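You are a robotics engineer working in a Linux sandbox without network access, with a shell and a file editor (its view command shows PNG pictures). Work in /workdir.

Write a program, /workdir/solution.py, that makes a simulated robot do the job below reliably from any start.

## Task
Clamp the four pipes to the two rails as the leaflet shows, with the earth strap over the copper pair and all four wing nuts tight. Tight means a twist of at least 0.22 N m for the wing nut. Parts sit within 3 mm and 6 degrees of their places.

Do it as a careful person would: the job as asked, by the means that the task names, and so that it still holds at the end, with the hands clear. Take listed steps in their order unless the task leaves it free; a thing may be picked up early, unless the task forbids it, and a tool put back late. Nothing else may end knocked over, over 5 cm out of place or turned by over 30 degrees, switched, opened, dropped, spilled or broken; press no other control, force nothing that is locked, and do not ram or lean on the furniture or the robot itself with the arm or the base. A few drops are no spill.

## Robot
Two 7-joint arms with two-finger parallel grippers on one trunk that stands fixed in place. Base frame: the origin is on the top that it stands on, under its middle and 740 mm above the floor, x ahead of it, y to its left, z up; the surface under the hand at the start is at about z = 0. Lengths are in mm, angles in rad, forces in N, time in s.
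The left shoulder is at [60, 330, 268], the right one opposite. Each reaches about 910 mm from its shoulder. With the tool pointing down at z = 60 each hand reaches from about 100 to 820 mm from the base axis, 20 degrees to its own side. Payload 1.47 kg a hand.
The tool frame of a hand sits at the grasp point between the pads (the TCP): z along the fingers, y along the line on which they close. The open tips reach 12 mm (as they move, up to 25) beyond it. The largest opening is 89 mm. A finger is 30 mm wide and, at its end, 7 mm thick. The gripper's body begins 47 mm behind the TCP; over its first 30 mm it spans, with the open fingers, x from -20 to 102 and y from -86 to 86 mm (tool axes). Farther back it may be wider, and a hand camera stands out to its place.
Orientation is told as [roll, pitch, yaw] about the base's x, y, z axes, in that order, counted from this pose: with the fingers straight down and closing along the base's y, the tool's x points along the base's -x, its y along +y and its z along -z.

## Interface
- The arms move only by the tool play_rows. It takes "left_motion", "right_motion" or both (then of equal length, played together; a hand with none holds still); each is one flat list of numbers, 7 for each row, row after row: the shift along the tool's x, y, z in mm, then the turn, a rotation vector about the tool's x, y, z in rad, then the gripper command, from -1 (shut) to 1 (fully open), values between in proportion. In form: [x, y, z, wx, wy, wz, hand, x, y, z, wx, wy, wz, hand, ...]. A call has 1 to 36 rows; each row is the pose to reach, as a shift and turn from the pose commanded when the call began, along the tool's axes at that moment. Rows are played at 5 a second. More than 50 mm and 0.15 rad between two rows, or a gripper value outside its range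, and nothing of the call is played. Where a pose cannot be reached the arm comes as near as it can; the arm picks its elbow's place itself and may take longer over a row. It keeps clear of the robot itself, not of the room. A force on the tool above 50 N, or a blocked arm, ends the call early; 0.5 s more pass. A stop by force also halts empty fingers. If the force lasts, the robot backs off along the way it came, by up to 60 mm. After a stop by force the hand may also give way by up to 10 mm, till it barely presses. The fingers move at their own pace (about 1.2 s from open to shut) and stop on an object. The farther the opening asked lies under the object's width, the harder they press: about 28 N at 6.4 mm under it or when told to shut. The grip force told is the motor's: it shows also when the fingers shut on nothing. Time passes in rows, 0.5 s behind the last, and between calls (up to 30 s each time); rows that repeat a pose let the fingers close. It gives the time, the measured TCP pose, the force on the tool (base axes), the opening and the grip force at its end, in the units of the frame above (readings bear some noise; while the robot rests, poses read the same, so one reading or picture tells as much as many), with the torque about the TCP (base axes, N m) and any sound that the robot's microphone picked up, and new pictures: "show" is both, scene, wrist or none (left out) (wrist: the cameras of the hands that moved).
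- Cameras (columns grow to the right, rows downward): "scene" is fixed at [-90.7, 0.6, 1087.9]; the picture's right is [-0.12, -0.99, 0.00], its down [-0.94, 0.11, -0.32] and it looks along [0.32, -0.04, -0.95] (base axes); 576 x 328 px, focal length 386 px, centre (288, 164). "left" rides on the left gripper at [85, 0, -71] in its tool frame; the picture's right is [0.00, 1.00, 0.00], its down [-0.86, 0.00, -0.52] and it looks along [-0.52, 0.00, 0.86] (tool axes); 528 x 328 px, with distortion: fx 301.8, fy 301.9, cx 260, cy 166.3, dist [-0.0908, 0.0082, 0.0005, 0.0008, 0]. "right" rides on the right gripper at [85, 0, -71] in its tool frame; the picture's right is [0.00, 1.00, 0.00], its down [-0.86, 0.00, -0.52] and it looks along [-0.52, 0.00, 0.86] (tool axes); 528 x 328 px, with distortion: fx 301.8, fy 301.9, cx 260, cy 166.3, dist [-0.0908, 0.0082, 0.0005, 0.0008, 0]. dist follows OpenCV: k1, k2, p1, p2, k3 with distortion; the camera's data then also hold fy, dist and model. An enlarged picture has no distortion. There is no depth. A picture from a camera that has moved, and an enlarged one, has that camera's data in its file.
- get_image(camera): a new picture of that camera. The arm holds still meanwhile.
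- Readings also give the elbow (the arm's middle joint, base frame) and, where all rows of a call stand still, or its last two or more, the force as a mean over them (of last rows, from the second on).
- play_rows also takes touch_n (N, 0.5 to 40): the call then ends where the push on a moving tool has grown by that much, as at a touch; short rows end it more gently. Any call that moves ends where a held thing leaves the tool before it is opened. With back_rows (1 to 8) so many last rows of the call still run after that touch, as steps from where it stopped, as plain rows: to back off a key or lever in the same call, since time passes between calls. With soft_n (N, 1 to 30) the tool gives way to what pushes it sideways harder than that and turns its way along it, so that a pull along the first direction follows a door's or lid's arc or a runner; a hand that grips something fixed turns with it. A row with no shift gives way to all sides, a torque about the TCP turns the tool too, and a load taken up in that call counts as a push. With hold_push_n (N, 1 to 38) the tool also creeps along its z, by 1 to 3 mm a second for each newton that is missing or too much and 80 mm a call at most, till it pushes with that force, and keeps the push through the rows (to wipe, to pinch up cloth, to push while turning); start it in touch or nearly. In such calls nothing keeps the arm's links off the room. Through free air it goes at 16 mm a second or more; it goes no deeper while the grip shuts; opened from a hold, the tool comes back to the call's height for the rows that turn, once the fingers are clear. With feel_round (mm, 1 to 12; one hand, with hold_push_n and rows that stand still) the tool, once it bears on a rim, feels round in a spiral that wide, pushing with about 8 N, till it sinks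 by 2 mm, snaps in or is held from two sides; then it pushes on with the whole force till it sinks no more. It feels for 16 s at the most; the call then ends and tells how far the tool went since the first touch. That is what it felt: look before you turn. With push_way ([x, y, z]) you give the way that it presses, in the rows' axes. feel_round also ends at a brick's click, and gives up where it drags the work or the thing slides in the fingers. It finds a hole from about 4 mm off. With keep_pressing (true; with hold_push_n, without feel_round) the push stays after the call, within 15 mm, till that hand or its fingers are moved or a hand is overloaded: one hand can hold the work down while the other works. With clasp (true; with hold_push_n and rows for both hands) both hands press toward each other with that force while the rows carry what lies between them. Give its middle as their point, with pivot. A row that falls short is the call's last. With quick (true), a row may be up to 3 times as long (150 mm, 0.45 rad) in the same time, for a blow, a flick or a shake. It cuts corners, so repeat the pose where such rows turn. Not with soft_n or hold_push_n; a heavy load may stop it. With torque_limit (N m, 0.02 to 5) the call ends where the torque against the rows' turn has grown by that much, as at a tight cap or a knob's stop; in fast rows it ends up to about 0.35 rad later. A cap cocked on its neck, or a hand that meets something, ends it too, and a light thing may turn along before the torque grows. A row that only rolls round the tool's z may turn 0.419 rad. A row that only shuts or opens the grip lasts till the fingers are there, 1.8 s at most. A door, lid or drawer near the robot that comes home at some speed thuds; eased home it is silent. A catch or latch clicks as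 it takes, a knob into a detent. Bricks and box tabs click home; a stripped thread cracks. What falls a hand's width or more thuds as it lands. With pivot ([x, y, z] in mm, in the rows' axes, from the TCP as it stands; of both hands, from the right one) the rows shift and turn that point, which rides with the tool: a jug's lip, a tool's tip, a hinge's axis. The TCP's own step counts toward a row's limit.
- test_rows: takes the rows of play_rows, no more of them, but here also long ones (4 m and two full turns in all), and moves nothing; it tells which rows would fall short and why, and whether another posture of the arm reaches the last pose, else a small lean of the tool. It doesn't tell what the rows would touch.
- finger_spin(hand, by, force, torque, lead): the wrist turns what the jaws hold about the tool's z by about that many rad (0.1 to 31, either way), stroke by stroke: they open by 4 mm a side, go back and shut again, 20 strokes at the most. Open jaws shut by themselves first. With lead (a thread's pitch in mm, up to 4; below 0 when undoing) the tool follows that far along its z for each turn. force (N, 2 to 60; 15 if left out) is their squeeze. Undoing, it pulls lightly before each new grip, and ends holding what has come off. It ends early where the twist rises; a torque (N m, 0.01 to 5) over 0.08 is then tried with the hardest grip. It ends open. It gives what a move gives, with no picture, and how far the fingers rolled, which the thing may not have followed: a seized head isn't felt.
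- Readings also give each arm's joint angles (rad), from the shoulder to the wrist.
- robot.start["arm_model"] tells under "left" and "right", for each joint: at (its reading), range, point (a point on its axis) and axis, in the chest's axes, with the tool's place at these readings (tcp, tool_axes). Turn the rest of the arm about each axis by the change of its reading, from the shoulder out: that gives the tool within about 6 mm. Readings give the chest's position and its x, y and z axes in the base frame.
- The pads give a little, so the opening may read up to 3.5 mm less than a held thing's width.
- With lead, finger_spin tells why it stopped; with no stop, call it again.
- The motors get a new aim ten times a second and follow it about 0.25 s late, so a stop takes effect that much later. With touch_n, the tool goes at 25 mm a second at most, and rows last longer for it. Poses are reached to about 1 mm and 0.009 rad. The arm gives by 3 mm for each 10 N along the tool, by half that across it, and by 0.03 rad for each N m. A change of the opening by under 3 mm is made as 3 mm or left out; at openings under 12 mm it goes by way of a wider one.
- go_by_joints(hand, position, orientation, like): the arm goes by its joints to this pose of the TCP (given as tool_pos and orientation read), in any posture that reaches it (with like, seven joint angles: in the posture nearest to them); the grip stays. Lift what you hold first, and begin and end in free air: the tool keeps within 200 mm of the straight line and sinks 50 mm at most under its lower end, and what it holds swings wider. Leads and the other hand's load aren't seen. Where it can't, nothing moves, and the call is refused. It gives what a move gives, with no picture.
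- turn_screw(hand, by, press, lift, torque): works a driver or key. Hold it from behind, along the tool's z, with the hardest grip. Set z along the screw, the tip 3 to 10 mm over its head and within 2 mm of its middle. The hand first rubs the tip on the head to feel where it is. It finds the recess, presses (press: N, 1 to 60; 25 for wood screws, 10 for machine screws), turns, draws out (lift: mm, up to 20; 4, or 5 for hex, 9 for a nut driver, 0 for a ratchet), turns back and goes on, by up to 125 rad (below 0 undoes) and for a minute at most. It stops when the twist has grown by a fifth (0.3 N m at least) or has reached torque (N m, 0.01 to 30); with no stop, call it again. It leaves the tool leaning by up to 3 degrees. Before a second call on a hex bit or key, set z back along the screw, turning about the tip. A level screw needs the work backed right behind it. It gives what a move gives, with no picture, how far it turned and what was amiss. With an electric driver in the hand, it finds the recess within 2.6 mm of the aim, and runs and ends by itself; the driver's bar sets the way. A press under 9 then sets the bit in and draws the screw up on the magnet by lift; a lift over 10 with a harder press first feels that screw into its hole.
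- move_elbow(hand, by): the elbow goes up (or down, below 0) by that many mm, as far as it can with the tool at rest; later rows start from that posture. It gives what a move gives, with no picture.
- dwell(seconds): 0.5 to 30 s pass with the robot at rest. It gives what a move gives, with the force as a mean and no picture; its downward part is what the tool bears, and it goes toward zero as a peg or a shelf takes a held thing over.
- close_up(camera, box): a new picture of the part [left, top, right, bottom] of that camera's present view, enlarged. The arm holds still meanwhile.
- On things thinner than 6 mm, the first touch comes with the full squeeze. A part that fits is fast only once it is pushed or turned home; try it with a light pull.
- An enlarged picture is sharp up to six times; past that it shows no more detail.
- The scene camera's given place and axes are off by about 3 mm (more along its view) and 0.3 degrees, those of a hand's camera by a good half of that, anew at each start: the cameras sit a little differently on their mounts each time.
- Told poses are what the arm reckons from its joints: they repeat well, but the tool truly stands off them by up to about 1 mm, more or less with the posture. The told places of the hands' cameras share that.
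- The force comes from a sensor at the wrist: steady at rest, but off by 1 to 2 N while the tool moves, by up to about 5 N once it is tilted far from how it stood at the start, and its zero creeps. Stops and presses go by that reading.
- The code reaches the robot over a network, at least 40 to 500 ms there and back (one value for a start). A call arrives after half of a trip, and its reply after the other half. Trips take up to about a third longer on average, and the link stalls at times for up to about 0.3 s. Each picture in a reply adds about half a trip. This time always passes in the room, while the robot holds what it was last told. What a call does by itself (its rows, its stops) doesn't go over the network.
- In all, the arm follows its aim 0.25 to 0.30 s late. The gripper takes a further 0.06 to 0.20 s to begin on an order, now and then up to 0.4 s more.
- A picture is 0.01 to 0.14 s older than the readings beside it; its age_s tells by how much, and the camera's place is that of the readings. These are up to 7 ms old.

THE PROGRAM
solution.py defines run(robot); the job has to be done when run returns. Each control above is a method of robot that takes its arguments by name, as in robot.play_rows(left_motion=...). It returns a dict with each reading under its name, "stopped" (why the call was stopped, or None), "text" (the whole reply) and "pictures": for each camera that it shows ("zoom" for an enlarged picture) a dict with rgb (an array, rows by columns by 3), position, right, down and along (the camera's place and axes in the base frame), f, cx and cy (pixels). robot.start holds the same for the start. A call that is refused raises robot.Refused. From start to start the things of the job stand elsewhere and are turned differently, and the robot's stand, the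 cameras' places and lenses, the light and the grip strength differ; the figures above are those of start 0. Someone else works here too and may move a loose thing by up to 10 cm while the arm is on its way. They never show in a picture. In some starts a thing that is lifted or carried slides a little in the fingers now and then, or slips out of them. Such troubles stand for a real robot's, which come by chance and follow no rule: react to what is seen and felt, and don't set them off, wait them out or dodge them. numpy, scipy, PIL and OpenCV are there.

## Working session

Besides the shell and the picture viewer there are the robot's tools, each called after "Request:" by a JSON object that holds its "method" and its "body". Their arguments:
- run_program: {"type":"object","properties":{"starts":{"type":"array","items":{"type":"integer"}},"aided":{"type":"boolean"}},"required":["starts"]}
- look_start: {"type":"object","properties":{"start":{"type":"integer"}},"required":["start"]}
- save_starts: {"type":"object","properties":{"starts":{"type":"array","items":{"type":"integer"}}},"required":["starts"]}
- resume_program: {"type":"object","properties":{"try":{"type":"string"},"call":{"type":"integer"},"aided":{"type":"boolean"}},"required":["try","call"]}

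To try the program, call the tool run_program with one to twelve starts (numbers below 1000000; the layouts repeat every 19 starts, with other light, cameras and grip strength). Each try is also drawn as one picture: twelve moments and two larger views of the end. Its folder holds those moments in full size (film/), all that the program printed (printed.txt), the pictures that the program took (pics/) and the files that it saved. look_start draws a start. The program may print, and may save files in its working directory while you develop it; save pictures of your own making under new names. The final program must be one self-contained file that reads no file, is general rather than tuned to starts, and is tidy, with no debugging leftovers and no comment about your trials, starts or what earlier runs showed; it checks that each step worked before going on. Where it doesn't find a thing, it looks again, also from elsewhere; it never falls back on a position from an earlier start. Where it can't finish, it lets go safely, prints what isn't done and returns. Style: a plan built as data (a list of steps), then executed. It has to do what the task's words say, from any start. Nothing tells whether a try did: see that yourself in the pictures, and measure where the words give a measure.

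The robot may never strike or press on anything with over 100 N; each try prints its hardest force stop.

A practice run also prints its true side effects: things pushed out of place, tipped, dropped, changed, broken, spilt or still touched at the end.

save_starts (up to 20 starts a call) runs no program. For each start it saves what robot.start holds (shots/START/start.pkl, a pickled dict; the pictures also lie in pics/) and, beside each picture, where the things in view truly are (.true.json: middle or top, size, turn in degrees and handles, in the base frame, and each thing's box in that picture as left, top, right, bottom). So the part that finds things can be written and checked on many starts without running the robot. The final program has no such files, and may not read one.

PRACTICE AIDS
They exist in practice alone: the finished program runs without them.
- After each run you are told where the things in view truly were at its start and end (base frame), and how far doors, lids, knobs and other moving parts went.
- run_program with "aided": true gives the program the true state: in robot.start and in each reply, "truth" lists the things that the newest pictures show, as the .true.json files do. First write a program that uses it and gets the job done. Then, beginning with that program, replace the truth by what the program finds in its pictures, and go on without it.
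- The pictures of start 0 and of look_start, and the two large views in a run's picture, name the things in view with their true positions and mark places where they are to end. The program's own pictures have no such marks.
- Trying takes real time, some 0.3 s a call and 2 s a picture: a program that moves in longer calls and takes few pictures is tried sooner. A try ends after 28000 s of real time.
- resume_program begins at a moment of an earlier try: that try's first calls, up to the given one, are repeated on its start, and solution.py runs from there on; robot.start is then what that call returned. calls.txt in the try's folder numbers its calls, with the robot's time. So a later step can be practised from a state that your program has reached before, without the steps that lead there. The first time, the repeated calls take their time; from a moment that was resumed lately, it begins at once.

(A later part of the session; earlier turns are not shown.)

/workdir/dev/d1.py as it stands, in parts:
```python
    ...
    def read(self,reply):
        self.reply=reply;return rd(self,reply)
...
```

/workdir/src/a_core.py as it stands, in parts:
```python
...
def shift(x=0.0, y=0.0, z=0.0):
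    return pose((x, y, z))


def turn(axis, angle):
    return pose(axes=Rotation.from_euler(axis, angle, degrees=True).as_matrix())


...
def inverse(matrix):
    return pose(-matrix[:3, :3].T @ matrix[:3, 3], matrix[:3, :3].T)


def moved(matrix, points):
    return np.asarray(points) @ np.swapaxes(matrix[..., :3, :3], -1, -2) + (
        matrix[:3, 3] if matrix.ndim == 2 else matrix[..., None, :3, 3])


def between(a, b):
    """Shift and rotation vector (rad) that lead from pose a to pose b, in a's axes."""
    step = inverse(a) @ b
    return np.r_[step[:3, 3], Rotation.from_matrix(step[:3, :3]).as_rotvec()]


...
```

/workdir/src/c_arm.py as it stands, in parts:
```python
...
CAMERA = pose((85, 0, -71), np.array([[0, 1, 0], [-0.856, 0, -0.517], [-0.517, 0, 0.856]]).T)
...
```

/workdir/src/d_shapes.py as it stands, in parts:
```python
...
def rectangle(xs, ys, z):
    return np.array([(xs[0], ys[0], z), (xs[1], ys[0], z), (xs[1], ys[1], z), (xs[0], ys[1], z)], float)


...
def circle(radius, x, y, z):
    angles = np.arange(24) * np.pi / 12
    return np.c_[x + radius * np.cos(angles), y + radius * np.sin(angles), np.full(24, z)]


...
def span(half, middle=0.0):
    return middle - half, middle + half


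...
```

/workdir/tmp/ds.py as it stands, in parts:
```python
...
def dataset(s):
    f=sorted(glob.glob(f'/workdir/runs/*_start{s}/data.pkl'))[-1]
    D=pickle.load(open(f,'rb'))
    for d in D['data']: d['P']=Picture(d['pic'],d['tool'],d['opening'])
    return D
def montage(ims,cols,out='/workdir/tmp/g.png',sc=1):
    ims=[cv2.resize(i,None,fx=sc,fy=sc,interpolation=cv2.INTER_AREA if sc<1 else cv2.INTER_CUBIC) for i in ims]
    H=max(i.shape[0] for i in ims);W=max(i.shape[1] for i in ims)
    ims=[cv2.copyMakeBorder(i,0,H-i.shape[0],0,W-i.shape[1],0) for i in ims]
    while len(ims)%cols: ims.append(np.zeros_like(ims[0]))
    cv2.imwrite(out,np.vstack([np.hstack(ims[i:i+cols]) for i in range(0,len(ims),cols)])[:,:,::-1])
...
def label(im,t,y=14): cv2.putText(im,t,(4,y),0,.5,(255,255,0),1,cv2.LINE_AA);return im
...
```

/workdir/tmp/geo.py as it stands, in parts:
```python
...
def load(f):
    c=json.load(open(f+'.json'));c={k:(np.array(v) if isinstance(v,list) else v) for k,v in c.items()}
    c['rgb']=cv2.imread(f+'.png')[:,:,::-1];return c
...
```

```bash
cd /workdir; cat src/f_find.py; cat dev/d1.py
```

```text
def colours(picture):
    """The paint that each pixel shows, and its brightness beside that of the mat around it."""
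    if not hasattr(picture, 'paints'):
        red, green, blue = np.moveaxis(np.log(cv2.GaussianBlur(picture.rgb.astype(np.float32), (0, 0), 1) + 6), 2, 0)
        warm, cool = red - green, blue - green
        likely = (0.6 * warm + 0.4 * cool < -0.085) & (np.abs(warm + 0.22) < 0.15) & (np.abs(cool + 0.08) < 0.13)
        if likely.mean() > 0.05:
            warm, cool = warm - np.median(warm[likely]) - 0.21, cool - np.median(cool[likely]) - 0.08
        near = cv2.GaussianBlur(cv2.resize(np.dstack([green * likely, likely]).astype(np.float32), None,
                                           fx=0.125, fy=0.125, interpolation=cv2.INTER_AREA), (0, 0), 4)
        overall = np.median(green[likely] if likely.any() else green)
        picture.brightness = green - cv2.resize((near[..., 0] + 0.01 * overall) / (near[..., 1] + 0.01), picture.size)
        needed = np.interp(picture.brightness, (-0.45, -0.2, 0.2, 0.4, 0.6), (0.1, 0.075, 0.075, 0.11, 0.2))
        picture.paints = np.select(
            [(cool > 0.22) & (warm < -0.08), (warm > 0.65) & (cool > -0.24), (cool < -0.6) & (warm < 0.15),
             (warm > 0.08) & (cool < -0.2), -0.6 * warm - 0.4 * cool > needed, picture.brightness < -0.15],
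            [BLUE, RED, YELLOW, COPPER, MAT, DARK], METAL).astype(np.uint8)
    return picture.paints


def grown(mask, pixels):
    size = 2 * int(round(abs(pixels))) + 1
    change = cv2.dilate if pixels > 0 else cv2.erode
    return change(mask.astype(np.uint8), cv2.getStructuringElement(cv2.MORPH_ELLIPSE, (size, size))) > 0


def edge_distances(picture):
    """For eight directions, the distance from each pixel to the nearest edge that faces that way."""
    if not hasattr(picture, 'distances'):
        xx, xy, yy = np.moveaxis(edge_tensor(picture), 2, 0)
        angle, size = 0.5 * np.arctan2(2 * xy, xx - yy), np.minimum(np.sqrt(xx + yy) / picture.grain, 300) * 100
        edges = cv2.Canny((size * np.cos(angle)).astype(np.int16), (size * np.sin(angle)).astype(np.int16),
                          250, 450, L2gradient=True) > 0
        picture.distances = np.array([
            cv2.distanceTransform((~(edges & (np.abs(np.sin(angle - i * np.pi / 8)) < 0.36))).astype(np.uint8),
                                  cv2.DIST_L2, 3) for i in range(8)])
    return picture.distances


def search(picture, shape, places, radius, count=2):
    """Slide the poses over the table by up to radius; the few that lie best on the picture's edges."""
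    places, maps = np.array(places), edge_distances(picture)
    shown = shape.facing(moved(np.linalg.inv(places), picture.eye[None])[:, 0]) * shape.weights
    total = np.cumsum(shown, 1)
    picks = np.array([np.searchsorted(row, (np.arange(70) + 0.5) / 70 * row[-1]) for row in total])
    points = moved(places, shape.points[picks])
    normals = image_normals(picture, points, shape.tangents[picks] @ places[:, :3, :3].transpose(0, 2, 1))
    sectors = np.round(np.arctan2(normals[..., 1], normals[..., 0]) * 8 / np.pi).astype(int) % 8
    middles = moved(places, shape.middle[None])[:, 0]
    scale = picture.focal / picture.local(middles)[:, 2].mean()
    step = max(1.0, shape.radius / 30, 1 / scale)
    offsets = np.array([(x, y, 0) for x, y in product(np.arange(-radius, radius + 0.01, step), repeat=2)])
    slides = picture.pixels(middles[:, None] + offsets) - picture.pixels(middles)[:, None]
    pixels = np.clip(picture.pixels(points)[:, None] + slides[:, :, None] + 0.5, 0, picture.size - 1).astype(np.int32)
    scores = np.maximum(0, 1 - maps[sectors[:, None], pixels[..., 1], pixels[..., 0]] / (2.2 * step * scale)).mean(2)
    best = []
    for _ in range(count):
        i, j = np.unravel_index(scores.argmax(), scores.shape)
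        best.append(shift(*offsets[j]) @ places[i])
        scores[np.einsum('nij,ij->n', places[:, :3, :3], places[i, :3, :3]) > 2.9] = -1
    return best


def likeness(picture, shape, place, others=()):
    """How well the colours inside and around the shape's outline agree with it, from 0 to 1."""
    paints, faces = colours(picture), shape.draw(picture, place)
    scale = picture.focal / picture.local(moved(place, shape.middle))[2]
    known = np.zeros(faces.shape, bool)
    for other, where in ((picture.fingers, picture.tool), *others):
        known |= other.draw(picture, where) >= 0
    inside = grown(faces >= 0, -max(1, 0.7 * scale)) & (picture.fingers.draw(picture, picture.tool) < 0)
    around = grown(faces >= 0, 2 + 4 * scale) & ~grown(faces >= 0, 2 + scale) & ~known
    if not inside.any():
        return 0.0
    credit = np.eye(8)
    credit[METAL, [DARK, MAT]], credit[DARK, [METAL, MAT]], credit[BLUE, DARK] = (0.5, 0.3), (0.4, 0.3), 0.3
    credit[OTHER, [DARK, METAL]], credit[YELLOW, MAT] = 1, 1
    spill = np.isin(paints[around], shape.paints).sum() / (around.sum() + 20)
    framed = picture.contains(picture.pixels(moved(place, shape.points)), 2).mean()
    return float(credit[shape.paints[faces[inside]], paints[inside]].mean() * (1 - spill) * framed)


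SURE, DOUBTFUL = 0.55, 0.3


@dataclass(eq=False)
class Sighting:
    kind: Kind
    place: np.ndarray
    quality: float

    @property
    def middle(self):
        return moved(self.place, self.kind.shape.middle)


def sight(picture, kind, spot, radius, rests, others=()):
    """The best match of a kind whose anchor lies near the spot, which is a point on the ground."""
    anchor = kind.shape.middle if kind.anchor is None else kind.anchor
    found = []
    for index in rests:
        rest = kind.resting(index)
        rest = shift(*-moved(rest, anchor)[:2]) @ rest
        yaws = np.arange(0, 360, np.clip(200 / kind.shape.radius, 2, 8))
        if kind.anchor is None and kind.rests[index][1] % 180 == 0:
            yaws = yaws[yaws < 180]
        for start in search(picture, kind.shape, [shift(*spot) @ turn('z', yaw) @ rest for yaw in yaws], radius):
            place, borne = fit([picture], kind.shape, start, (5, 5, 0.3, 0.3, 0.3, 5), 2.0, others=others)
            found.append(Sighting(kind, place, borne * likeness(picture, kind.shape, place, others)))
    return max(found, key=lambda sighting: sighting.quality)


def patches(picture, paint, others):
    """Pixel and area (mm2) of each patch of that paint which lies free and isn't one of the other things."""
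    paints = colours(picture)
    known, mask = np.zeros(paints.shape, bool), paints == paint
    for shape, place in others:
        covered = shape.draw(picture, place) >= 0
        known |= covered
        if paint in shape.paints or (paint in (DARK, METAL) and shape is not RACK):
            mask &= ~grown(covered, 1)
    mask = grown(grown(mask, -1), 1)
    count, labels, boxes, middles = cv2.connectedComponentsWithStats(mask.astype(np.uint8))
    for i in range(1, count):
        ray = picture.rays(middles[i])
        if ray[2] > -0.3 or boxes[i, 4] < 12:
            continue
        size = (12 - picture.eye[2]) / ray[2] / picture.focal
        around = grown(labels == i, 12 / size) & ~grown(labels == i, 4 / size)
        if ((paints == MAT) | known)[around].mean() > 0.3:
            yield middles[i], boxes[i, 4] * size ** 2 / -ray[2]


class TopView:
    """What the pictures show of the table, as seen from straight above."""
    CELL, CORNER, CELLS = 4, np.array([-120, -1100]), (225, 550)

    def __init__(self):
        self.shares, self.brightness = np.zeros((*self.CELLS, 8), np.float32), np.zeros(self.CELLS, np.float32)
        self.bare = np.zeros(self.CELLS, bool)

    def add(self, picture):
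        rows, columns = np.indices(self.CELLS)
        points = np.dstack([rows * self.CELL + self.CORNER[0], columns * self.CELL + self.CORNER[1], 0 * rows])
        pixels = np.round(picture.pixels(points)).astype(int)
        seen = picture.contains(pixels) & (picture.local(points)[..., 2] > 0)
        u, v = pixels[seen].T
        weight = unit(picture.eye - points[seen])[:, 2] ** 12
        self.shares[rows[seen], columns[seen], colours(picture)[v, u]] += weight
        self.brightness[seen] += weight * picture.brightness[v, u]
        self.bare[seen] |= colours(picture)[v, u] == MAT

    def match(self, pattern, yaws):
        """The pose at which a pattern scores most; its entries are (layer, xs, ys, weight) of rectangles."""
        total = self.shares.sum(2) + 1e-6
        layers = {'mat': self.bare, 'wood': self.shares[..., COPPER] / total, 'bright': self.brightness / total,
                  'grey': (self.shares[..., DARK] + self.shares[..., METAL]) / total}
        best = -np.inf, None
        for yaw in yaws:
            kernels = {name: np.zeros((121, 121), np.float32) for name, *_ in pattern}
            for name, xs, ys, weight in pattern:
                corners = moved(turn('z', yaw), rectangle(xs, ys, 0))[:, 1::-1] / self.CELL + 60
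                patch = cv2.fillPoly(np.zeros((121, 121), np.float32), [np.round(corners).astype(np.int32)], 1)
                kernels[name] += patch * weight / patch.sum()
            score = sum(cv2.filter2D(layers[name].astype(np.float32), -1, kernel, borderType=cv2.BORDER_CONSTANT)
                        for name, kernel in kernels.items())
            cell = np.array(np.unravel_index(score.argmax(), score.shape))
            if score.max() > best[0]:
                best = score.max(), shift(*(cell * self.CELL + self.CORNER)) @ turn('z', yaw)
        return best[1]


def surround(half_x, half_y, weight):
    return [('mat', xs, ys, weight / 4) for xs, ys in (
        ((half_x + 4, half_x + 20), span(half_y)), ((-half_x - 20, -half_x - 4), span(half_y)),
        (span(half_x), (half_y + 4, half_y + 20)), (span(half_x), (-half_y - 20, -half_y - 4)))]


PLATE_PATTERN = [('grey', span(92), span(146), 1), ('mat', span(92), span(146), -1), *surround(95, 150, 1),
                 ('bright', span(35), span(130), -1), *(('bright', span(16, x), span(125), 0.5) for x in RAILS)]
RACK_PATTERN = [('wood', span(73), span(116), 1.5), ('mat', span(73), span(116), -2), *surround(75, 118, 3)]
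LEAFLET_PATTERN = [('mat', (4, 50), span(205), -1), ('bright', (4, 50), span(205), 1), ('grey', (4, 50), span(205), 0.5),
                   ('mat', (-25, -4), span(205), 1), ('mat', (0, 30), (216, 236), 0.4), ('mat', (0, 30), (-236, -216), 0.4)]


def find_fixture(pictures, shape, guess):
    """Refine the rough pose of a big thing that stands on the table."""
    pictures = sorted(pictures, key=lambda picture: -outline(picture, shape, guess)[2].sum())[:4]
    starts = search(pictures[0], shape, [guess @ turn('z', yaw) for yaw in np.arange(-6, 6.1, 1.5)], 20, 1)
    return max((fit(pictures, shape, start, (20, 20, 0.1, 0.01, 0.01, 10), 8) for start in (guess, *starts)),
               key=lambda result: result[1])


def spot_parts(picture, kinds, others, every_rest=False):
    """Sightings of these kinds, at most one for each patch of colour."""
    found = []
    for paint in (YELLOW, RED, METAL, BLUE, DARK, COPPER):
        tried = [kind for kind in kinds if paint == kind.patch[0] or (every_rest and paint in kind.shape.paints)]
        for pixel, area in patches(picture, paint, others) if tried else ():
            if any(s.kind.shape.draw(picture, s.place)[int(pixel[1]), int(pixel[0])] >= 0
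                   for s in found if s.quality > SURE):
                continue
            options = []
            for kind in tried:
                usual = paint == kind.patch[0] and kind.patch[1] < area < kind.patch[2]
                if usual or (every_rest and kind.patch[1] / 3 < area < kind.patch[2] * 1.5):
                    spot = picture.at_height(pixel, 0.7 * kind.shape.high[2] + 4 * (kind is WASTE_PIPE))
                    rests = range(len(kind.rests)) if every_rest else (0,)
                    options.append(sight(picture, kind, (*spot[:2], kind.ground), 14, rests, others))
            found += sorted(options, key=lambda sighting: -sighting.quality)[:1]
    return found


import pickle
def run(robot):
    arms={s:Arm(robot,s) for s in ('left','right')}
    L,R=arms['left'],arms['right']
    data=[];truth={}
    orig=robot.close_up
    last={}
    def go(a,g):
        q,ok=a.chain.solve([g])
        return ok[0] and a.jump(g,q[0])
    def shot(a,tag,box=None,pts=None,margin=0):
        class Rb:
            pass
        p=a.photo(box) if box is not None else a.photo_of(pts,margin)
        tr=a.reply.get('truth') or []
        if isinstance(tr,dict): tr=tr.get('things',tr)
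        for t in tr: truth[(t['name'],tuple(t['centre']))]=t
        data.append(dict(tag=tag,side=a.side,pic=a.reply['pictures']['zoom'],tool=a.tool,aim=a.aim,opening=a.opening,q=a.joints))
    rd=Arm.read
    def read(self,reply):
        self.reply=reply;return rd(self,reply)
    Arm.read=read
    park={'left':downward((130,700,380),79),'right':downward((130,-700,380),-79)}
    for a in (L,R):
        if a.aim[2,3]<340: a.go(shift(z=350-a.aim[2,3])@a.aim)
    go(L,park['left'])
    for a,ys in ((R,(-100,-300,-500,-700,-900)),(L,(100,300,500,700))):
        for y in ys:
            b=90 if y>a.chain.shoulder[1] else -90
            ok=False
            for b in (b,-b):
                if go(a,viewpoint((320,y,0),b,450,pitch=21,above=10)): ok=True;break
            if not ok: print('no survey',y);continue
            for box in ((0,0,330,215),(198,0,528,215)): shot(a,f'survey{y}',box)
        go(a,park[a.side])
    hot=[t for t in truth.values() if t['name'].startswith('hot')][0]['centre']
    pc=np.array([hot[0],hot[1]-213,30])
    for a in (L,R):
        if np.linalg.norm(pc[:2]-a.chain.shoulder[:2])>660: continue
        az=np.degrees(np.arctan2(*(pc-a.chain.shoulder)[1::-1]))
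        for db,pitch,reach in ((-120,10,330),(-40,25,300),(40,0,330),(130,15,300)):
            g=viewpoint(pc,az+db,reach,pitch=pitch,above=8)
            if g[2,3]<170 or not go(a,g): continue
            shot(a,f'cal{db}',(40,0,488,278))
        go(a,park[a.side])
    for a in (L,R):
        n=0
        for t in list(truth.values()):
            c=np.array(t['centre'],float)
            if not any(k in t['name'] for k in ('wing nut','clamp','earth strap')) or c[1]<pc[1]-540: continue
            d=[np.linalg.norm(c[:2]-b.chain.shoulder[:2]) for b in (L,R)]
            best=int(np.argmin([abs(x-400) for x in d]))
            if (L,R)[best] is not a: continue
            if 'clamp' in t['name'] and (int(c[0])+int(c[1]))%2: continue
            az=np.degrees(np.arctan2(*(c-a.chain.shoulder)[1::-1]))
            for db,pitch in ((90,15),(-90,15),(130,0),(-130,0),(0,25),(150,-10),(-150,-10),(40,25),(-40,25)):
                g=viewpoint(c,az+db,300,pitch=pitch,above=5)
                if g[0,3]<470 and go(a,g):
                    shot(a,'close '+t['name'],pts=c[None],margin=max(t['size'])/2+12);data[-1]['thing']=t;break
            else: print('no view',t['name'],c)
        go(a,park[a.side])
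    pickle.dump(dict(data=data,truth=list(truth.values()),start={k:v for k,v in robot.start.items() if k!='pictures'}),open('data.pkl','wb'))
    print(len(data),len(truth))
```

```bash
cd /workdir; cat tmp/ds.py; cat tmp/t_det.py; cat tmp/t_fix.py; cat tmp/lst.py; cat tmp/last.sh; cat tmp/grid.py; cat dev/base0.py | head -80
```

```text
import pickle,glob,sys,numpy as np,cv2
np.set_printoptions(precision=2,suppress=True,linewidth=200)
for f in sorted(glob.glob('/workdir/src/[a-z]_*.py')): exec(compile(open(f).read(),f,'exec'))
def dataset(s):
    f=sorted(glob.glob(f'/workdir/runs/*_start{s}/data.pkl'))[-1]
    D=pickle.load(open(f,'rb'))
    for d in D['data']: d['P']=Picture(d['pic'],d['tool'],d['opening'])
    return D
def montage(ims,cols,out='/workdir/tmp/g.png',sc=1):
    ims=[cv2.resize(i,None,fx=sc,fy=sc,interpolation=cv2.INTER_AREA if sc<1 else cv2.INTER_CUBIC) for i in ims]
    H=max(i.shape[0] for i in ims);W=max(i.shape[1] for i in ims)
    ims=[cv2.copyMakeBorder(i,0,H-i.shape[0],0,W-i.shape[1],0) for i in ims]
    while len(ims)%cols: ims.append(np.zeros_like(ims[0]))
    cv2.imwrite(out,np.vstack([np.hstack(ims[i:i+cols]) for i in range(0,len(ims),cols)])[:,:,::-1])
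def overlay(P,shape,place,im=None,col=(255,0,255),sc=1,others=()):
    im=cv2.resize(P.rgb,None,fx=sc,fy=sc,interpolation=cv2.INTER_CUBIC) if im is None else im
    pts,_,_=outline(P,shape,place,others)
    for u,v in (P.pixels(pts)+.5)*sc-.5: cv2.circle(im,(int(u*8),int(v*8)),6,col,-1,cv2.LINE_AA,3)
    return im
def label(im,t,y=14): cv2.putText(im,t,(4,y),0,.5,(255,255,0),1,cv2.LINE_AA);return im
SH={'small clamp saddle':saddle_shape(76,22,21,11.3,BLUE),'large clamp saddle':saddle_shape(96,27,26,16.3,DARK),'small clamp top':top_shape(76,21,21,11.3,BLUE),'large clamp top':top_shape(96,26,26,16.3,DARK),'wing nut':nut_shape(),'earth strap':strap_shape()}
def truepose(t):
    sh=SH[t['name']]
    return shift(*t['centre'])@turn('z',t['yaw'])@turn('x',t['tilt'])@shift(*-sh.middle)
exec(open('/workdir/tmp/ds.py').read())
import time
FX=pickle.load(open('/workdir/tmp/fx.pkl','rb'))
KINDS=[SMALL_SADDLE,LARGE_SADDLE,SMALL_TOP,LARGE_TOP,HOT_PIPE,COLD_PIPE,WASTE_PIPE,STRAP,NUT];N=[2,2,2,2,1,1,2,1,4]
for s in map(int,sys.argv[1:]):
    D=dataset(s);ps=[d['P'] for d in D['data'] if d['tag'].startswith('surv')];t0=time.time()
    al=[]
    for p in ps: al+=spot_parts(p,KINDS,[(PLATE,FX[s][0]),(LEAFLET,FX[s][2]),(RACK,FX[s][1]),(COLUMN,shift(60,330)),(COLUMN,shift(60,-330)),(MAST,shift())])
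    al.sort(key=lambda x:-x.quality);keep=[]
    for x in al:
        if all(np.linalg.norm(x.middle-k.middle)>18 for k in keep): keep.append(x)
    out=[]
    for K,n in zip(KINDS,N):
        l=[x for x in keep if x.kind is K];o=[]
        for i,x in enumerate(l[:n+1]):
            c=[t for t in D['truth'] if t['name'].split()[0]==K.name.split()[0] and t['name'].split()[-1]==K.name.split()[-1] and np.linalg.norm(x.middle-t['centre'])<7]
            o.append(('|' if i==n else '')+f'{x.quality:.2f}'+('' if c or i==n else f'?{x.middle[:2].round().astype(int).tolist()}'))
        out.append(' '.join(o)+('MISSING' if len(l)<n else ''))
    print(s,round(time.time()-t0),'s;','; '.join(out))
exec(open('/workdir/tmp/ds.py').read())
import time
ims=[];FX={}
for s in range(13):
    D=dataset(s);ps=[d['P'] for d in D['data'] if d['tag'].startswith('surv')]
    hot=[t for t in D['truth'] if t['name'].startswith('hot')][0]['centre']
    t0=time.time();V=TopView()
    for p in ps: V.add(p)
    g=[V.match(PLATE_PATTERN,range(-90,90,5)),V.match(RACK_PATTERN,range(-90,90,5)),V.match(LEAFLET_PATTERN,range(-45,45,3))]
    t1=time.time()
    pl=[find_fixture(ps,PLATE,g[0]@turn('z',a)) for a in (0,180)];rk=find_fixture(ps,RACK,g[1]);lf=find_fixture(ps,LEAFLET_FRONT,g[2])
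    tl=[t for t in D['truth'] if t['name']=='leaflet']
    f=lambda r:(*(r[0][:2,3]-hot[:2]).round(1).tolist(),round(heading(r[0]),1),round(float(r[1]),2))
    print(s,f(pl[0]),'rack',f(rk),'leaf',moved(lf[0],[96.5,0,0])[:2],round(heading(lf[0]),1),round(lf[1],2),[(t['centre'][:2],t['yaw']+90) for t in tl][:1])
    FX[s]=pl[0][0],rk[0],lf[0]
    if s in (1,6):
        pal=np.array([(0,120,0),(0,0,255),(0,0,0),(220,220,220),(200,100,0),(255,255,0),(255,0,0),(0,0,0)],np.uint8)
        im=pal[V.shares.argmax(2)];im[V.bare]=pal[0];im[V.shares.sum(2)==0]=(80,0,80);ims.append(im[::-1,::-1])
        p=max(ps,key=lambda p:len(outline(p,LEAFLET_FRONT,lf[0])[0]));ims.append(overlay(p,LEAFLET_FRONT,lf[0]));ims.append(pal[colours(p)])
montage(ims,3);pickle.dump(FX,open('/workdir/tmp/fx.pkl','wb'))
import json
for s in range(19):
    th={}
    for c in ['scene','left','right']:
        for t in json.load(open(f'shots/{s}/pics/000_{c}.true.json'))['things']:
            th[(t['name'],tuple(t['centre']))]=t
    print('--',s,len(th))
    print('   '+'; '.join(f"{k[0].replace('clamp ','')} {[int(v) for v in k[1]]} y{t['yaw']:.0f} t{t['tilt']}" for k,t in sorted(th.items())))
    for k,t in th.items():
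        ex={a:b for a,b in t.items() if a not in('name','centre','size','yaw','tilt','foot_top_z','box')}
        if ex: print(k,ex)
#!/bin/bash
# last.sh [n lines] [cols]
cd /workdir; rm -f tmp/g.png; D=$(ls -d runs/* | tail -1); echo $D; tail -${1:-40} $D/printed.txt | cut -c1-${3:-240}; ls $D/pics/*zoom*.png >/dev/null 2>&1 && python3 tmp/grid.py tmp/g.png ${2:-4} 0.75 $D/pics/*zoom*.png
import sys,cv2,numpy as np
# grid.py out cols scale files...
out,cols,sc=sys.argv[1],int(sys.argv[2]),float(sys.argv[3])
ims=[]
for f in sys.argv[4:]:
    im=cv2.imread(f); im=cv2.resize(im,None,fx=sc,fy=sc,interpolation=cv2.INTER_CUBIC)
    cv2.putText(im,f.split('/')[-1][:-4],(4,14),0,0.45,(0,255,255),1); ims.append(im)
H=max(i.shape[0] for i in ims);W=max(i.shape[1] for i in ims)
ims=[cv2.copyMakeBorder(i,0,H-i.shape[0],0,W-i.shape[1],0) for i in ims]
while len(ims)%cols: ims.append(np.zeros_like(ims[0]))
cv2.imwrite(out,np.vstack([np.hstack(ims[i:i+cols]) for i in range(0,len(ims),cols)]))
import numpy as np, cv2, json, time
from scipy.spatial.transform import Rotation as Rot
np.set_printoptions(precision=2,suppress=True,linewidth=200)
R0=np.diag([-1.,1,-1])
def Rz(a): return Rot.from_euler('z',a).as_matrix()
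def Ry(a): return Rot.from_euler('y',a).as_matrix()
def Rx(a): return Rot.from_euler('x',a).as_matrix()
def down(yaw,pitch=0,roll=0): return Rz(np.radians(yaw))@Ry(np.radians(pitch))@Rx(np.radians(roll))@R0
def rpy(R): return Rot.from_matrix(R@R0).as_euler('xyz')
class H:
    def __init__(s,robot,side):
        s.r=robot;s.side=side;s.take(robot.start);s.p=s.mp.copy();s.R=s.mR.copy();s.g=-1 if s.gf>10 else min(1,s.open/44.4-1)
    def take(s,d):
        s.d=d;n=s.side
        s.mp=np.array(d[n+'_tool_pos'],float);s.mR=Rot.from_euler('xyz',d[n+'_orientation']).as_matrix()@R0
        s.q=np.array(d[n+'_joint angles']);s.open=d[n+'_opening'];s.F=np.array(d[n+'_ft_force']);s.T=np.array(d[n+'_torque']);s.gf=d[n+'_finger_force']
    def rows(s,p,R,g,step=45,rot=.14,n=1):
        rv=Rot.from_matrix(s.R.T@R).as_rotvec();d=s.R.T@(p-s.p)
        n=int(max(n,np.ceil(np.linalg.norm(d)/step),np.ceil(np.linalg.norm(rv)/rot)))
        return [list(d*(i+1)/n)+list(rv*(i+1)/n)+[g] for i in range(n)]
    def go(s,p=None,R=None,g=None,step=45,rot=.14,n=1,hold=0,say=True,**kw):
        p=s.p if p is None else np.array(p,float);R=s.R if R is None else R
        if g is not None: s.g=np.clip(g/44.4-1,-1,1)
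        rows=s.rows(p,R,s.g,step,rot,n);rows+= [rows[-1]]*hold
        assert len(rows)<=36,len(rows)
        d=s.r.play_rows(**{s.side+'_motion':[float(v) for r in rows for v in r]},**kw)
        s.take(d)
        if d['stopped'] or 'out of reach' in d['text'] or 'hold_push_n' in kw or 'soft_n' in kw: s.p=s.mp.copy();s.R=s.mR.copy()
        else: s.p=p.copy();s.R=R.copy()
        if say: s.say(f'go {p}')
        extra=[l for l in d['text'].split('\n') if not l.startswith(('left_','right_','clock','chest')) and 'joints allow' not in l]
        if extra and extra[0]!=d['stopped']: print('    TEXT',extra)
        return d
    def say(s,t=''):
        print(s.side,t,'t',s.d['clock'],'->',s.mp,np.degrees(rpy(s.mR)),'F',s.F,'T',s.T,'open',s.open,'gf',s.gf,(s.d['stopped'] or '')[:90])
    def jump(s,p,R,like=None):
        kw={} if like is None else {'like':[float(v) for v in like]}
        d=s.r.go_by_joints(hand=s.side,position=[float(v) for v in p],orientation=[float(v) for v in rpy(R)],**kw)
        s.take(d);s.p=s.mp.copy();s.R=s.mR.copy();s.say('jump');return d
    def test(s,p,R):
        rows=s.rows(np.array(p,float),R,s.g,400,1.)
        return s.r.test_rows(**{s.side+'_motion':[float(v) for r in rows for v in r]})
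    def aim(s,pt,R,dist):
        "tcp position such that the camera looks at pt from dist"
        return np.array(pt,float)-R@(np.array([85,0,-71.])+dist*np.array([-.517,0,.856]))
    def zoom(s,pt,size):
        c=s.mp+s.mR@[85,0,-71.];v=s.mR.T@(np.array(pt)-c)
        z=v@[-.517,0,.856];u=260+301.8*v[1]/z;w=166.3+301.8*(v@[-.856,0,-.517])/z
        hw=301.8*size/2/z;hh=hw*328/528
        b=[int(max(0,u-hw)),int(max(0,w-hh)),int(min(528,u+hw)),int(min(328,w+hh))]
        return s.r.close_up(camera=s.side,box=b)
def rodr(a,t):
    K=np.array([[0,-a[2],a[1]],[a[2],0,-a[0]],[-a[1],a[0],0]]);return np.eye(3)+np.sin(t)*K+(1-np.cos(t))*K@K
class Kin:
    def __init__(s,start,side):
        m=start['arm_model'][side];C=np.array(start['chest axes'],float).T;c=np.array(start['chest position'],float)
        s.at=np.array(m['at']);s.lim=np.array(m['range']);s.pt=np.array(m['point'])@C.T+c;s.ax=np.array(m['axis'])@C.T
        s.ax/=np.linalg.norm(s.ax,axis=1)[:,None]
        s.tcp=C@m['tcp']+c;s.Rt=C@np.array(m['tool_axes']).T;s.sgn=s.ax[0,2]
    def fk(s,q):
        R=np.eye(3);t=np.zeros(3);P=[];A=[]
        for i in range(7):
            P.append(R@s.pt[i]+t);A.append(R@s.ax[i])
            Q=rodr(s.ax[i],q[i]-s.at[i]);t=t+R@(s.pt[i]-Q@s.pt[i]);R=R@Q
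        return R@s.tcp+t,R@s.Rt,np.array(P),np.array(A)
    def ik(s,p,R,q0,lock=True):
        q=np.array(q0,float)
        for it in range(100):
            a,B,P,A=s.fk(q);e=np.r_[(p-a)/200,Rot.from_matrix(R@B.T).as_rotvec()]
            if np.linalg.norm(e)<1e-4: return q
            J=np.vstack([np.cross(A,a-P).T/200,A.T])
            if lock: J[:,2]=0
            dq=J.T@np.linalg.solve(J@J.T+1e-3*np.eye(6),e);q=q+dq*min(1,.4/abs(dq).max())
            q[6]=(q[6]+np.pi)%(2*np.pi)-np.pi;q=np.clip(q,s.lim[:,0],s.lim[:,1])
        return None
    def nice(s,p,R):
        az=np.arctan2(p[1]-s.pt[0,1],p[0]-s.pt[0,0])*s.sgn
        return s.ik(np.array(p,float),R,[az,0,0,2.,0,1.1,0])
def J(h,p,R):
    q=Kin(h.r.start,h.side).nice(p,R)
```

View /workdir/start0/pics/000_scene.png

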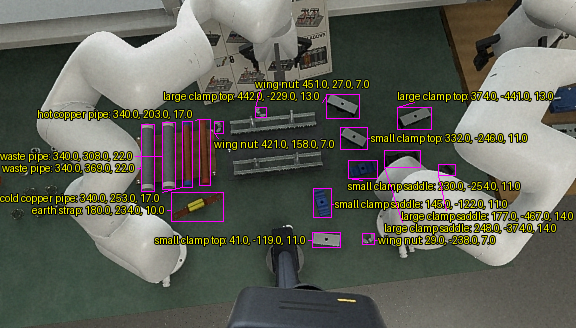

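```bash
cd /workdir; cat > tmp/maps.py <<'E'
exec(open('/workdir/tmp/ds.py').read())
import json
ims=[];ALL={}
for s in range(19):
    th={}
    for d in glob.glob('shots/*'):
        if int(d.split('/')[1])%19!=s: continue
        for c in ['scene','left','right']:
            for t in json.load(open(f'{d}/pics/000_{c}.true.json'))['things']:
                th[(t['name'],tuple(np.round(np.array(t['centre'])/15)))]=t
    ALL[s]=list(th.values())
    k=0.3;im=np.full((int(860*k),int(1700*k),3),40,np.uint8)
    px=lambda x,y:(int((750-y)*k),int((760-x)*k))
    for y in (330,-330): cv2.circle(im,px(60,y),int(63*k),(200,200,200),1)
    cv2.circle(im,px(0,0),int(45*k),(200,200,200),1)
    for t in th.values():
        n=t['name'];c=t['centre'];sz=t['size']
        col=(255,0,0) if 'nut' in n else (80,80,255) if 'small' in n else (255,255,0) if 'strap' in n else (0,255,255) if 'large' in n else (200,120,50) if 'pipe' in n else (120,120,120)
        R=turn('z',t['yaw']);co=moved(shift(*c)@R,rectangle(span(sz[0]/2),span(sz[1]/2),0))
        cv2.polylines(im,[np.array([px(*p[:2]) for p in co])],True,col,1)
        if n.startswith('hot'):
            co=moved(shift(c[0],c[1]-212.8),rectangle(span(95),span(150),0));cv2.polylines(im,[np.array([px(*p[:2]) for p in co])],True,(255,255,255),1)
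    ims.append(label(im,f'{s} n={len(th)}'))
montage(ims,3)
pickle.dump(ALL,open('tmp/all.pkl','wb'))
E
python3 tmp/maps.py; ls shots | tr '\n' ' '
```

```text
0 1 10 11 12 13 14 15 16 17 18 2 3 4 5 6 7 8 9 
```

View /workdir/tmp/g.png

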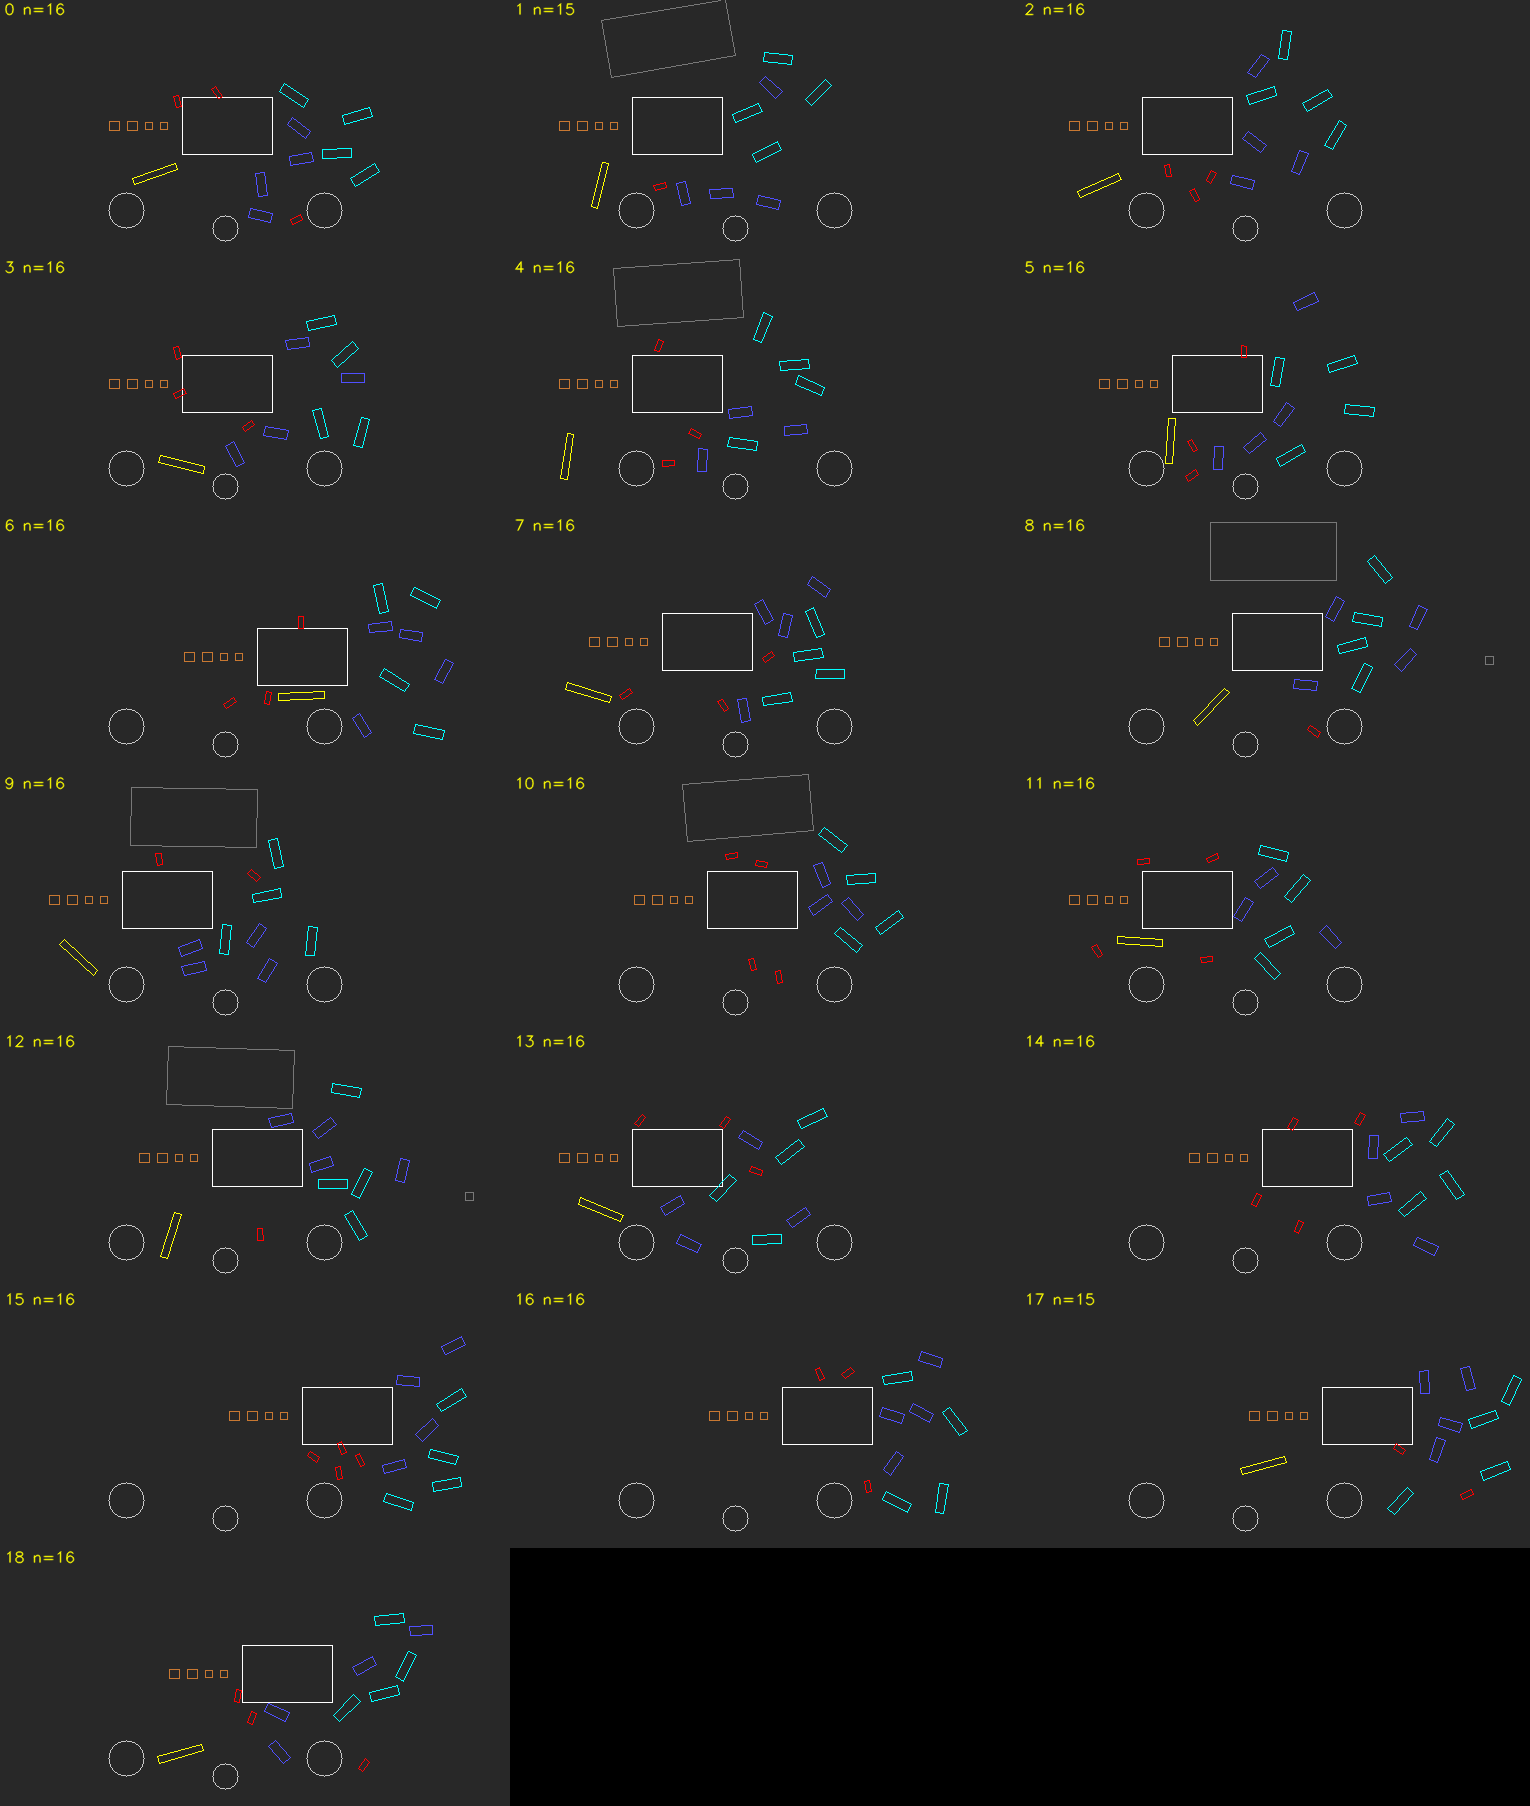

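```bash
cd /workdir; cat dev/e9.py dev/e10.py | cut -c1-220; cat > tmp/t5.py <<'E'
exec(open('/workdir/tmp/ds.py').read())
for s in (0,1,2,3,7):
    D=dataset(s)
    for side in ('left','right'):
        v=np.array([between(CAMERA,inverse(d['P'].tool)@d['P'].told) for d in D['data'] if d['side']==side])*[1,1,1,1e3,1e3,1e3]
        w=np.array([between(d['aim'],d['P'].told@inverse(CAMERA)) for d in D['data'] if d['side']==side])*[1,1,1,1e3,1e3,1e3]
        print(s,side,len(v),v.mean(0),v.std(0),'aim',w.mean(0),w.std(0))
print(D['start'].keys()); print(D['start']['arm_model']['left'])
E
python3 tmp/t5.py
```

```text
def nuts(d):
    t=d['truth'];t=t if isinstance(t,list) else t['things']
    return [(k['centre'],k['yaw'],k['tilt']) for k in t if k['name']=='wing nut' and k['centre'][2]>50]
def run(robot):
    L=H(robot,'left');R=H(robot,'right')
    def play(rows,**kw):
        d=robot.play_rows(left_motion=[float(v) for r in rows for v in r],**kw);L.take(d);L.say();return d
    for i in range(30):
        rows=[[0,0,.625*k/10,0,0,np.pi*k/10,-1] for k in range(1,11)]
        d=play(rows+rows[-1:]*2,torque_limit=.2)
        if d['stopped']: print(d['stopped']);break
        robot.play_rows(left_motion=[float(v) for r in [[0,0,0,0,0,0,.15]]+[[0,0,0,0,0,-np.pi*k/8,.15] for k in range(1,9)]+[[0,0,0,0,0,-np.pi,.15],[0,0,0,0,0,-np.pi,-1]] for v in r])
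        if i%5==0: print(nuts(robot.get_image(camera='left')))
    for i in range(8):
        play([[0,0,0,0,0,.03,-1]]*3)
    print(nuts(robot.get_image(camera='left')))
    play([[0,0,0,0,0,0,.15]]*2)
    print(nuts(robot.get_image(camera='left')))
def run(robot):
    L=H(robot,'left');R=H(robot,'right')
    def view(h,y,yaw):
        Rm=down(yaw,31);p=h.aim([330,y,0],Rm,440)
        try: J(h,p,Rm)
        except robot.Refused as e: print('refused',h.side,y,yaw);return
        print(h.q)
        robot.get_image(camera=h.side)
        for b in ([0,0,288,179],[240,0,528,179],[0,149,288,328],[240,149,528,328]): robot.close_up(camera=h.side,box=b)
    for h,s in ((L,1),(R,-1)):
        if h.p[2]<330: h.go([h.p[0],h.p[1],340],say=False)
    J(L,[150,720,350],down(257))
    view(R,-800,90);view(R,-480,90);view(R,-160,-90)
    J(R,[150,-720,350],down(103))
    view(L,160,90);view(L,480,-90)
0 left 18 [ 0.13 -0.11 -0.28 -0.07 -0.48 -0.31] [0.42 0.44 0.24 2.02 1.12 1.26] aim [ 0.07  0.13 -0.19  0.55 -0.77  0.13] [0.48 0.4  0.31 2.37 1.76 2.01]
0 right 18 [-0.11 -0.17  0.46  0.33  0.19  0.02] [0.43 0.53 0.23 1.87 1.01 1.06] aim [ 0.01 -0.13  0.47 -0.29 -0.24 -2.15] [0.62 0.49 0.44 1.96 2.73 1.92]
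1 left 14 [ 0.11 -0.09 -0.37  0.08 -0.04  0.9 ] [0.18 0.25 0.26 1.5  0.88 0.93] aim [ 0.17 -0.01 -0.08 -0.68 -1.02  0.93] [0.39 0.24 0.17 1.57 3.24 1.77]
1 right 20 [ 0.07 -0.26  0.29  0.22 -0.22  0.99] [0.27 0.31 0.19 1.88 1.23 0.86] aim [-0.    0.    0.59 -0.54  0.44  0.56] [0.42 0.49 0.23 2.46 2.67 2.05]
2 left 14 [-0.07 -0.11 -0.55 -0.26  0.32 -0.43] [0.3  0.36 0.26 1.19 1.59 0.87] aim [ 0.32  0.14 -0.25  0.39 -1.43 -0.41] [0.36 0.29 0.24 2.87 1.52 2.47]
2 right 20 [-0.18 -0.35  0.38 -0.33  0.15 -0.51] [0.44 0.42 0.23 1.01 1.61 0.74] aim [-0.09 -0.15  0.39 -0.4  -0.2   0.28] [0.49 0.7  0.31 2.94 2.37 2.07]
3 left 16 [-0.13 -0.09 -0.3  -0.31  0.47  0.45] [0.34 0.46 0.23 1.14 1.2  1.26] aim [ 0.12 -0.05 -0.04 -1.29  0.82  1.74] [0.51 0.43 0.4  1.17 1.61 2.26]
3 right 16 [ 0.04 -0.12  0.43  0.05 -0.18  0.87] [0.34 0.47 0.24 1.08 1.21 0.86] aim [-0.12  0.03  0.4  -0.29 -0.67 -0.5 ] [0.36 0.49 0.33 1.96 1.74 1.48]
7 left 15 [-0.07  0.03 -0.19  0.63  0.06 -0.57] [0.42 0.39 0.17 1.99 2.19 3.77] aim [ 0.34  0.05 -0.07 -1.   -0.32 -0.61] [0.21 0.37 0.31 2.13 2.94 3.09]
7 right 18 [-0.08 -0.16  0.34  0.17  0.43  0.7 ] [0.51 0.44 0.24 2.12 1.67 1.27] aim [ 0.07 -0.03  0.41 -0.89 -0.78  1.24] [0.3  0.4  0.31 2.8  1.72 1.93]
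dict_keys(['stopped', 'text', 'clock', 'left_tool_pos', 'left_orientation', 'left_ft_force', 'left_torque', 'left_opening', 'left_finger_force', 'left_joint angles', 'left_elbow', 'right_tool_pos', 'right_orientation', 'right_ft_force', 'right_torque', 'right_opening', 'right_finger_force', 'right_joint angles', 'right_elbow', 'chest position', 'chest axes', 'truth', 'arm_model'])
{'at': [0.48031, -0.07208, 0.05288, 1.98374, 0.00384, 1.23063, -2.61049], 'range': [[-3.05433, 3.05433], [-2.02458, 2.05949], [-3.05433, 3.05433], [-0.05236, 3.15905], [-3.05433, 3.05433], [-1.65806, 3.10669], [-3.05433, 3.05433]], 'point': [[60.0, 330.0, 0.0], [60.0, 330.0, 0.0], [41.3, 339.7, 292.3], [86.4, 313.1, 296.0], [386.8, 136.1, 254.5], [386.8, 136.1, 254.5], [452.2, 97.6, 157.5]], 'axis': [[0.0, 0.0, -1.0], [0.4621, 0.8868, 0.0], [0.0638, -0.0332, -0.9974], [0.5081, 0.8613, 0.0038], [-0.8123, 0.4778, 0.3345], [0.507, 0.8619, 0.0002], [0.0006, -0.0006, 1.0]], 'slides': [False, False, False, False, False, False, False], 'tcp': [452.2, 97.7, 7.7], 'tool_axes': [[-1.0, 0.0007, 0.0006], [0.0007, 1.0, 0.0006], [-0.0006, 0.0006, -1.0]]}
```

```bash
cd /workdir; cat dev/e7.py dev/e8.py | cut -c1-200; grep -l "hold_push" dev/*.py; ls runs | tr '\n' ' '
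```

```text
def nuts(d):
    t=d['truth'];t=t if isinstance(t,list) else t['things']
    return [(k['centre'],k['yaw'],k['tilt']) for k in t if k['name']=='wing nut']
def run(robot):
    L=H(robot,'left');R=H(robot,'right')
    T=np.array([130,730,0.]);Rm=down(185,70)
    L.zoom(L.mp+L.mR@[0,0,25],70)
    J(L,T+[0,0,170],down(185,0))
    L.zoom(L.mp+L.mR@[0,0,25],70)
    L.go(T+[0,0,80],down(185,35))
    L.zoom(L.mp+L.mR@[0,0,25],70)
    L.go(T+[0,0,45],Rm);print(L.q)
    L.zoom(L.mp+L.mR@[0,0,25],70)
    L.go(T+[0,0,10],Rm,touch_n=3,step=2)
    d=L.zoom(L.mp+L.mR@[0,0,25],70)
    L.go(g=55,hold=2)
    d=L.zoom(L.mp+L.mR@[0,0,25],70)
    L.go(L.p+[0,0,150])
    Rm=down(200,31);J(L,L.aim(T+[20,0,10],Rm,220),Rm)
    d=L.zoom(T+[20,0,10],80)
    d=robot.get_image(camera='left');print(nuts(d))
def nuts(d):
    t=d['truth'];t=t if isinstance(t,list) else t['things']
    return [(k['centre'],k['yaw'],k['tilt']) for k in t if k['name']=='wing nut']
def run(robot):
    L=H(robot,'left');R=H(robot,'right')
    T=np.array([139,730,0.]);Rm=down(274)
    J(L,T+[0,0,120],Rm)
    L.go(T+[0,0,36],Rm,g=25,hold=3)
    L.zoom(L.mp+L.mR@[0,0,25],70)
    L.go(g=0,hold=2)
    L.go(T+[0,0,170])
    L.zoom(L.mp+L.mR@[0,0,25],70)
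    S=np.array([275,152,0.]);Rm=down(220)
    J(L,S+[0,0,170],Rm);print(L.q)
    L.go(S+[0,0,120],Rm,hold=2)
    L.zoom(L.mp+L.mR@[0,0,30],70)
    L.go(S+[0,0,100],Rm,touch_n=3,step=1)
    d=L.zoom(L.mp+L.mR@[0,0,30],70)
    for i in range(3):
        L.go(L.p,Rz(-np.pi/2)@L.R,rot=.2,hold_push_n=5);print(L.q)
        d=L.zoom(L.mp+L.mR@[0,0,30],70)
    L.go(L.p+[0,0,3],touch_n=3,step=.5)
    d=robot.get_image(camera='left');print(nuts(d))
dev/base0.py
dev/e8.py
002_start1 003_start1 004_start5 005_start5 006_start5 007_start5 008_start11 009_start5 010_start5 011_start5 012_start5 013_start5 014_start5 015_start5 016_start5 017_start5 018_start5 019_start19 019_start20 019_start25 020_start6 021_start6 022_start0 022_start1 022_start10 022_start11 022_start12 022_start2 022_start3 022_start4 022_start5 022_start7 022_start8 022_start9 023_start13 024_start15 
```

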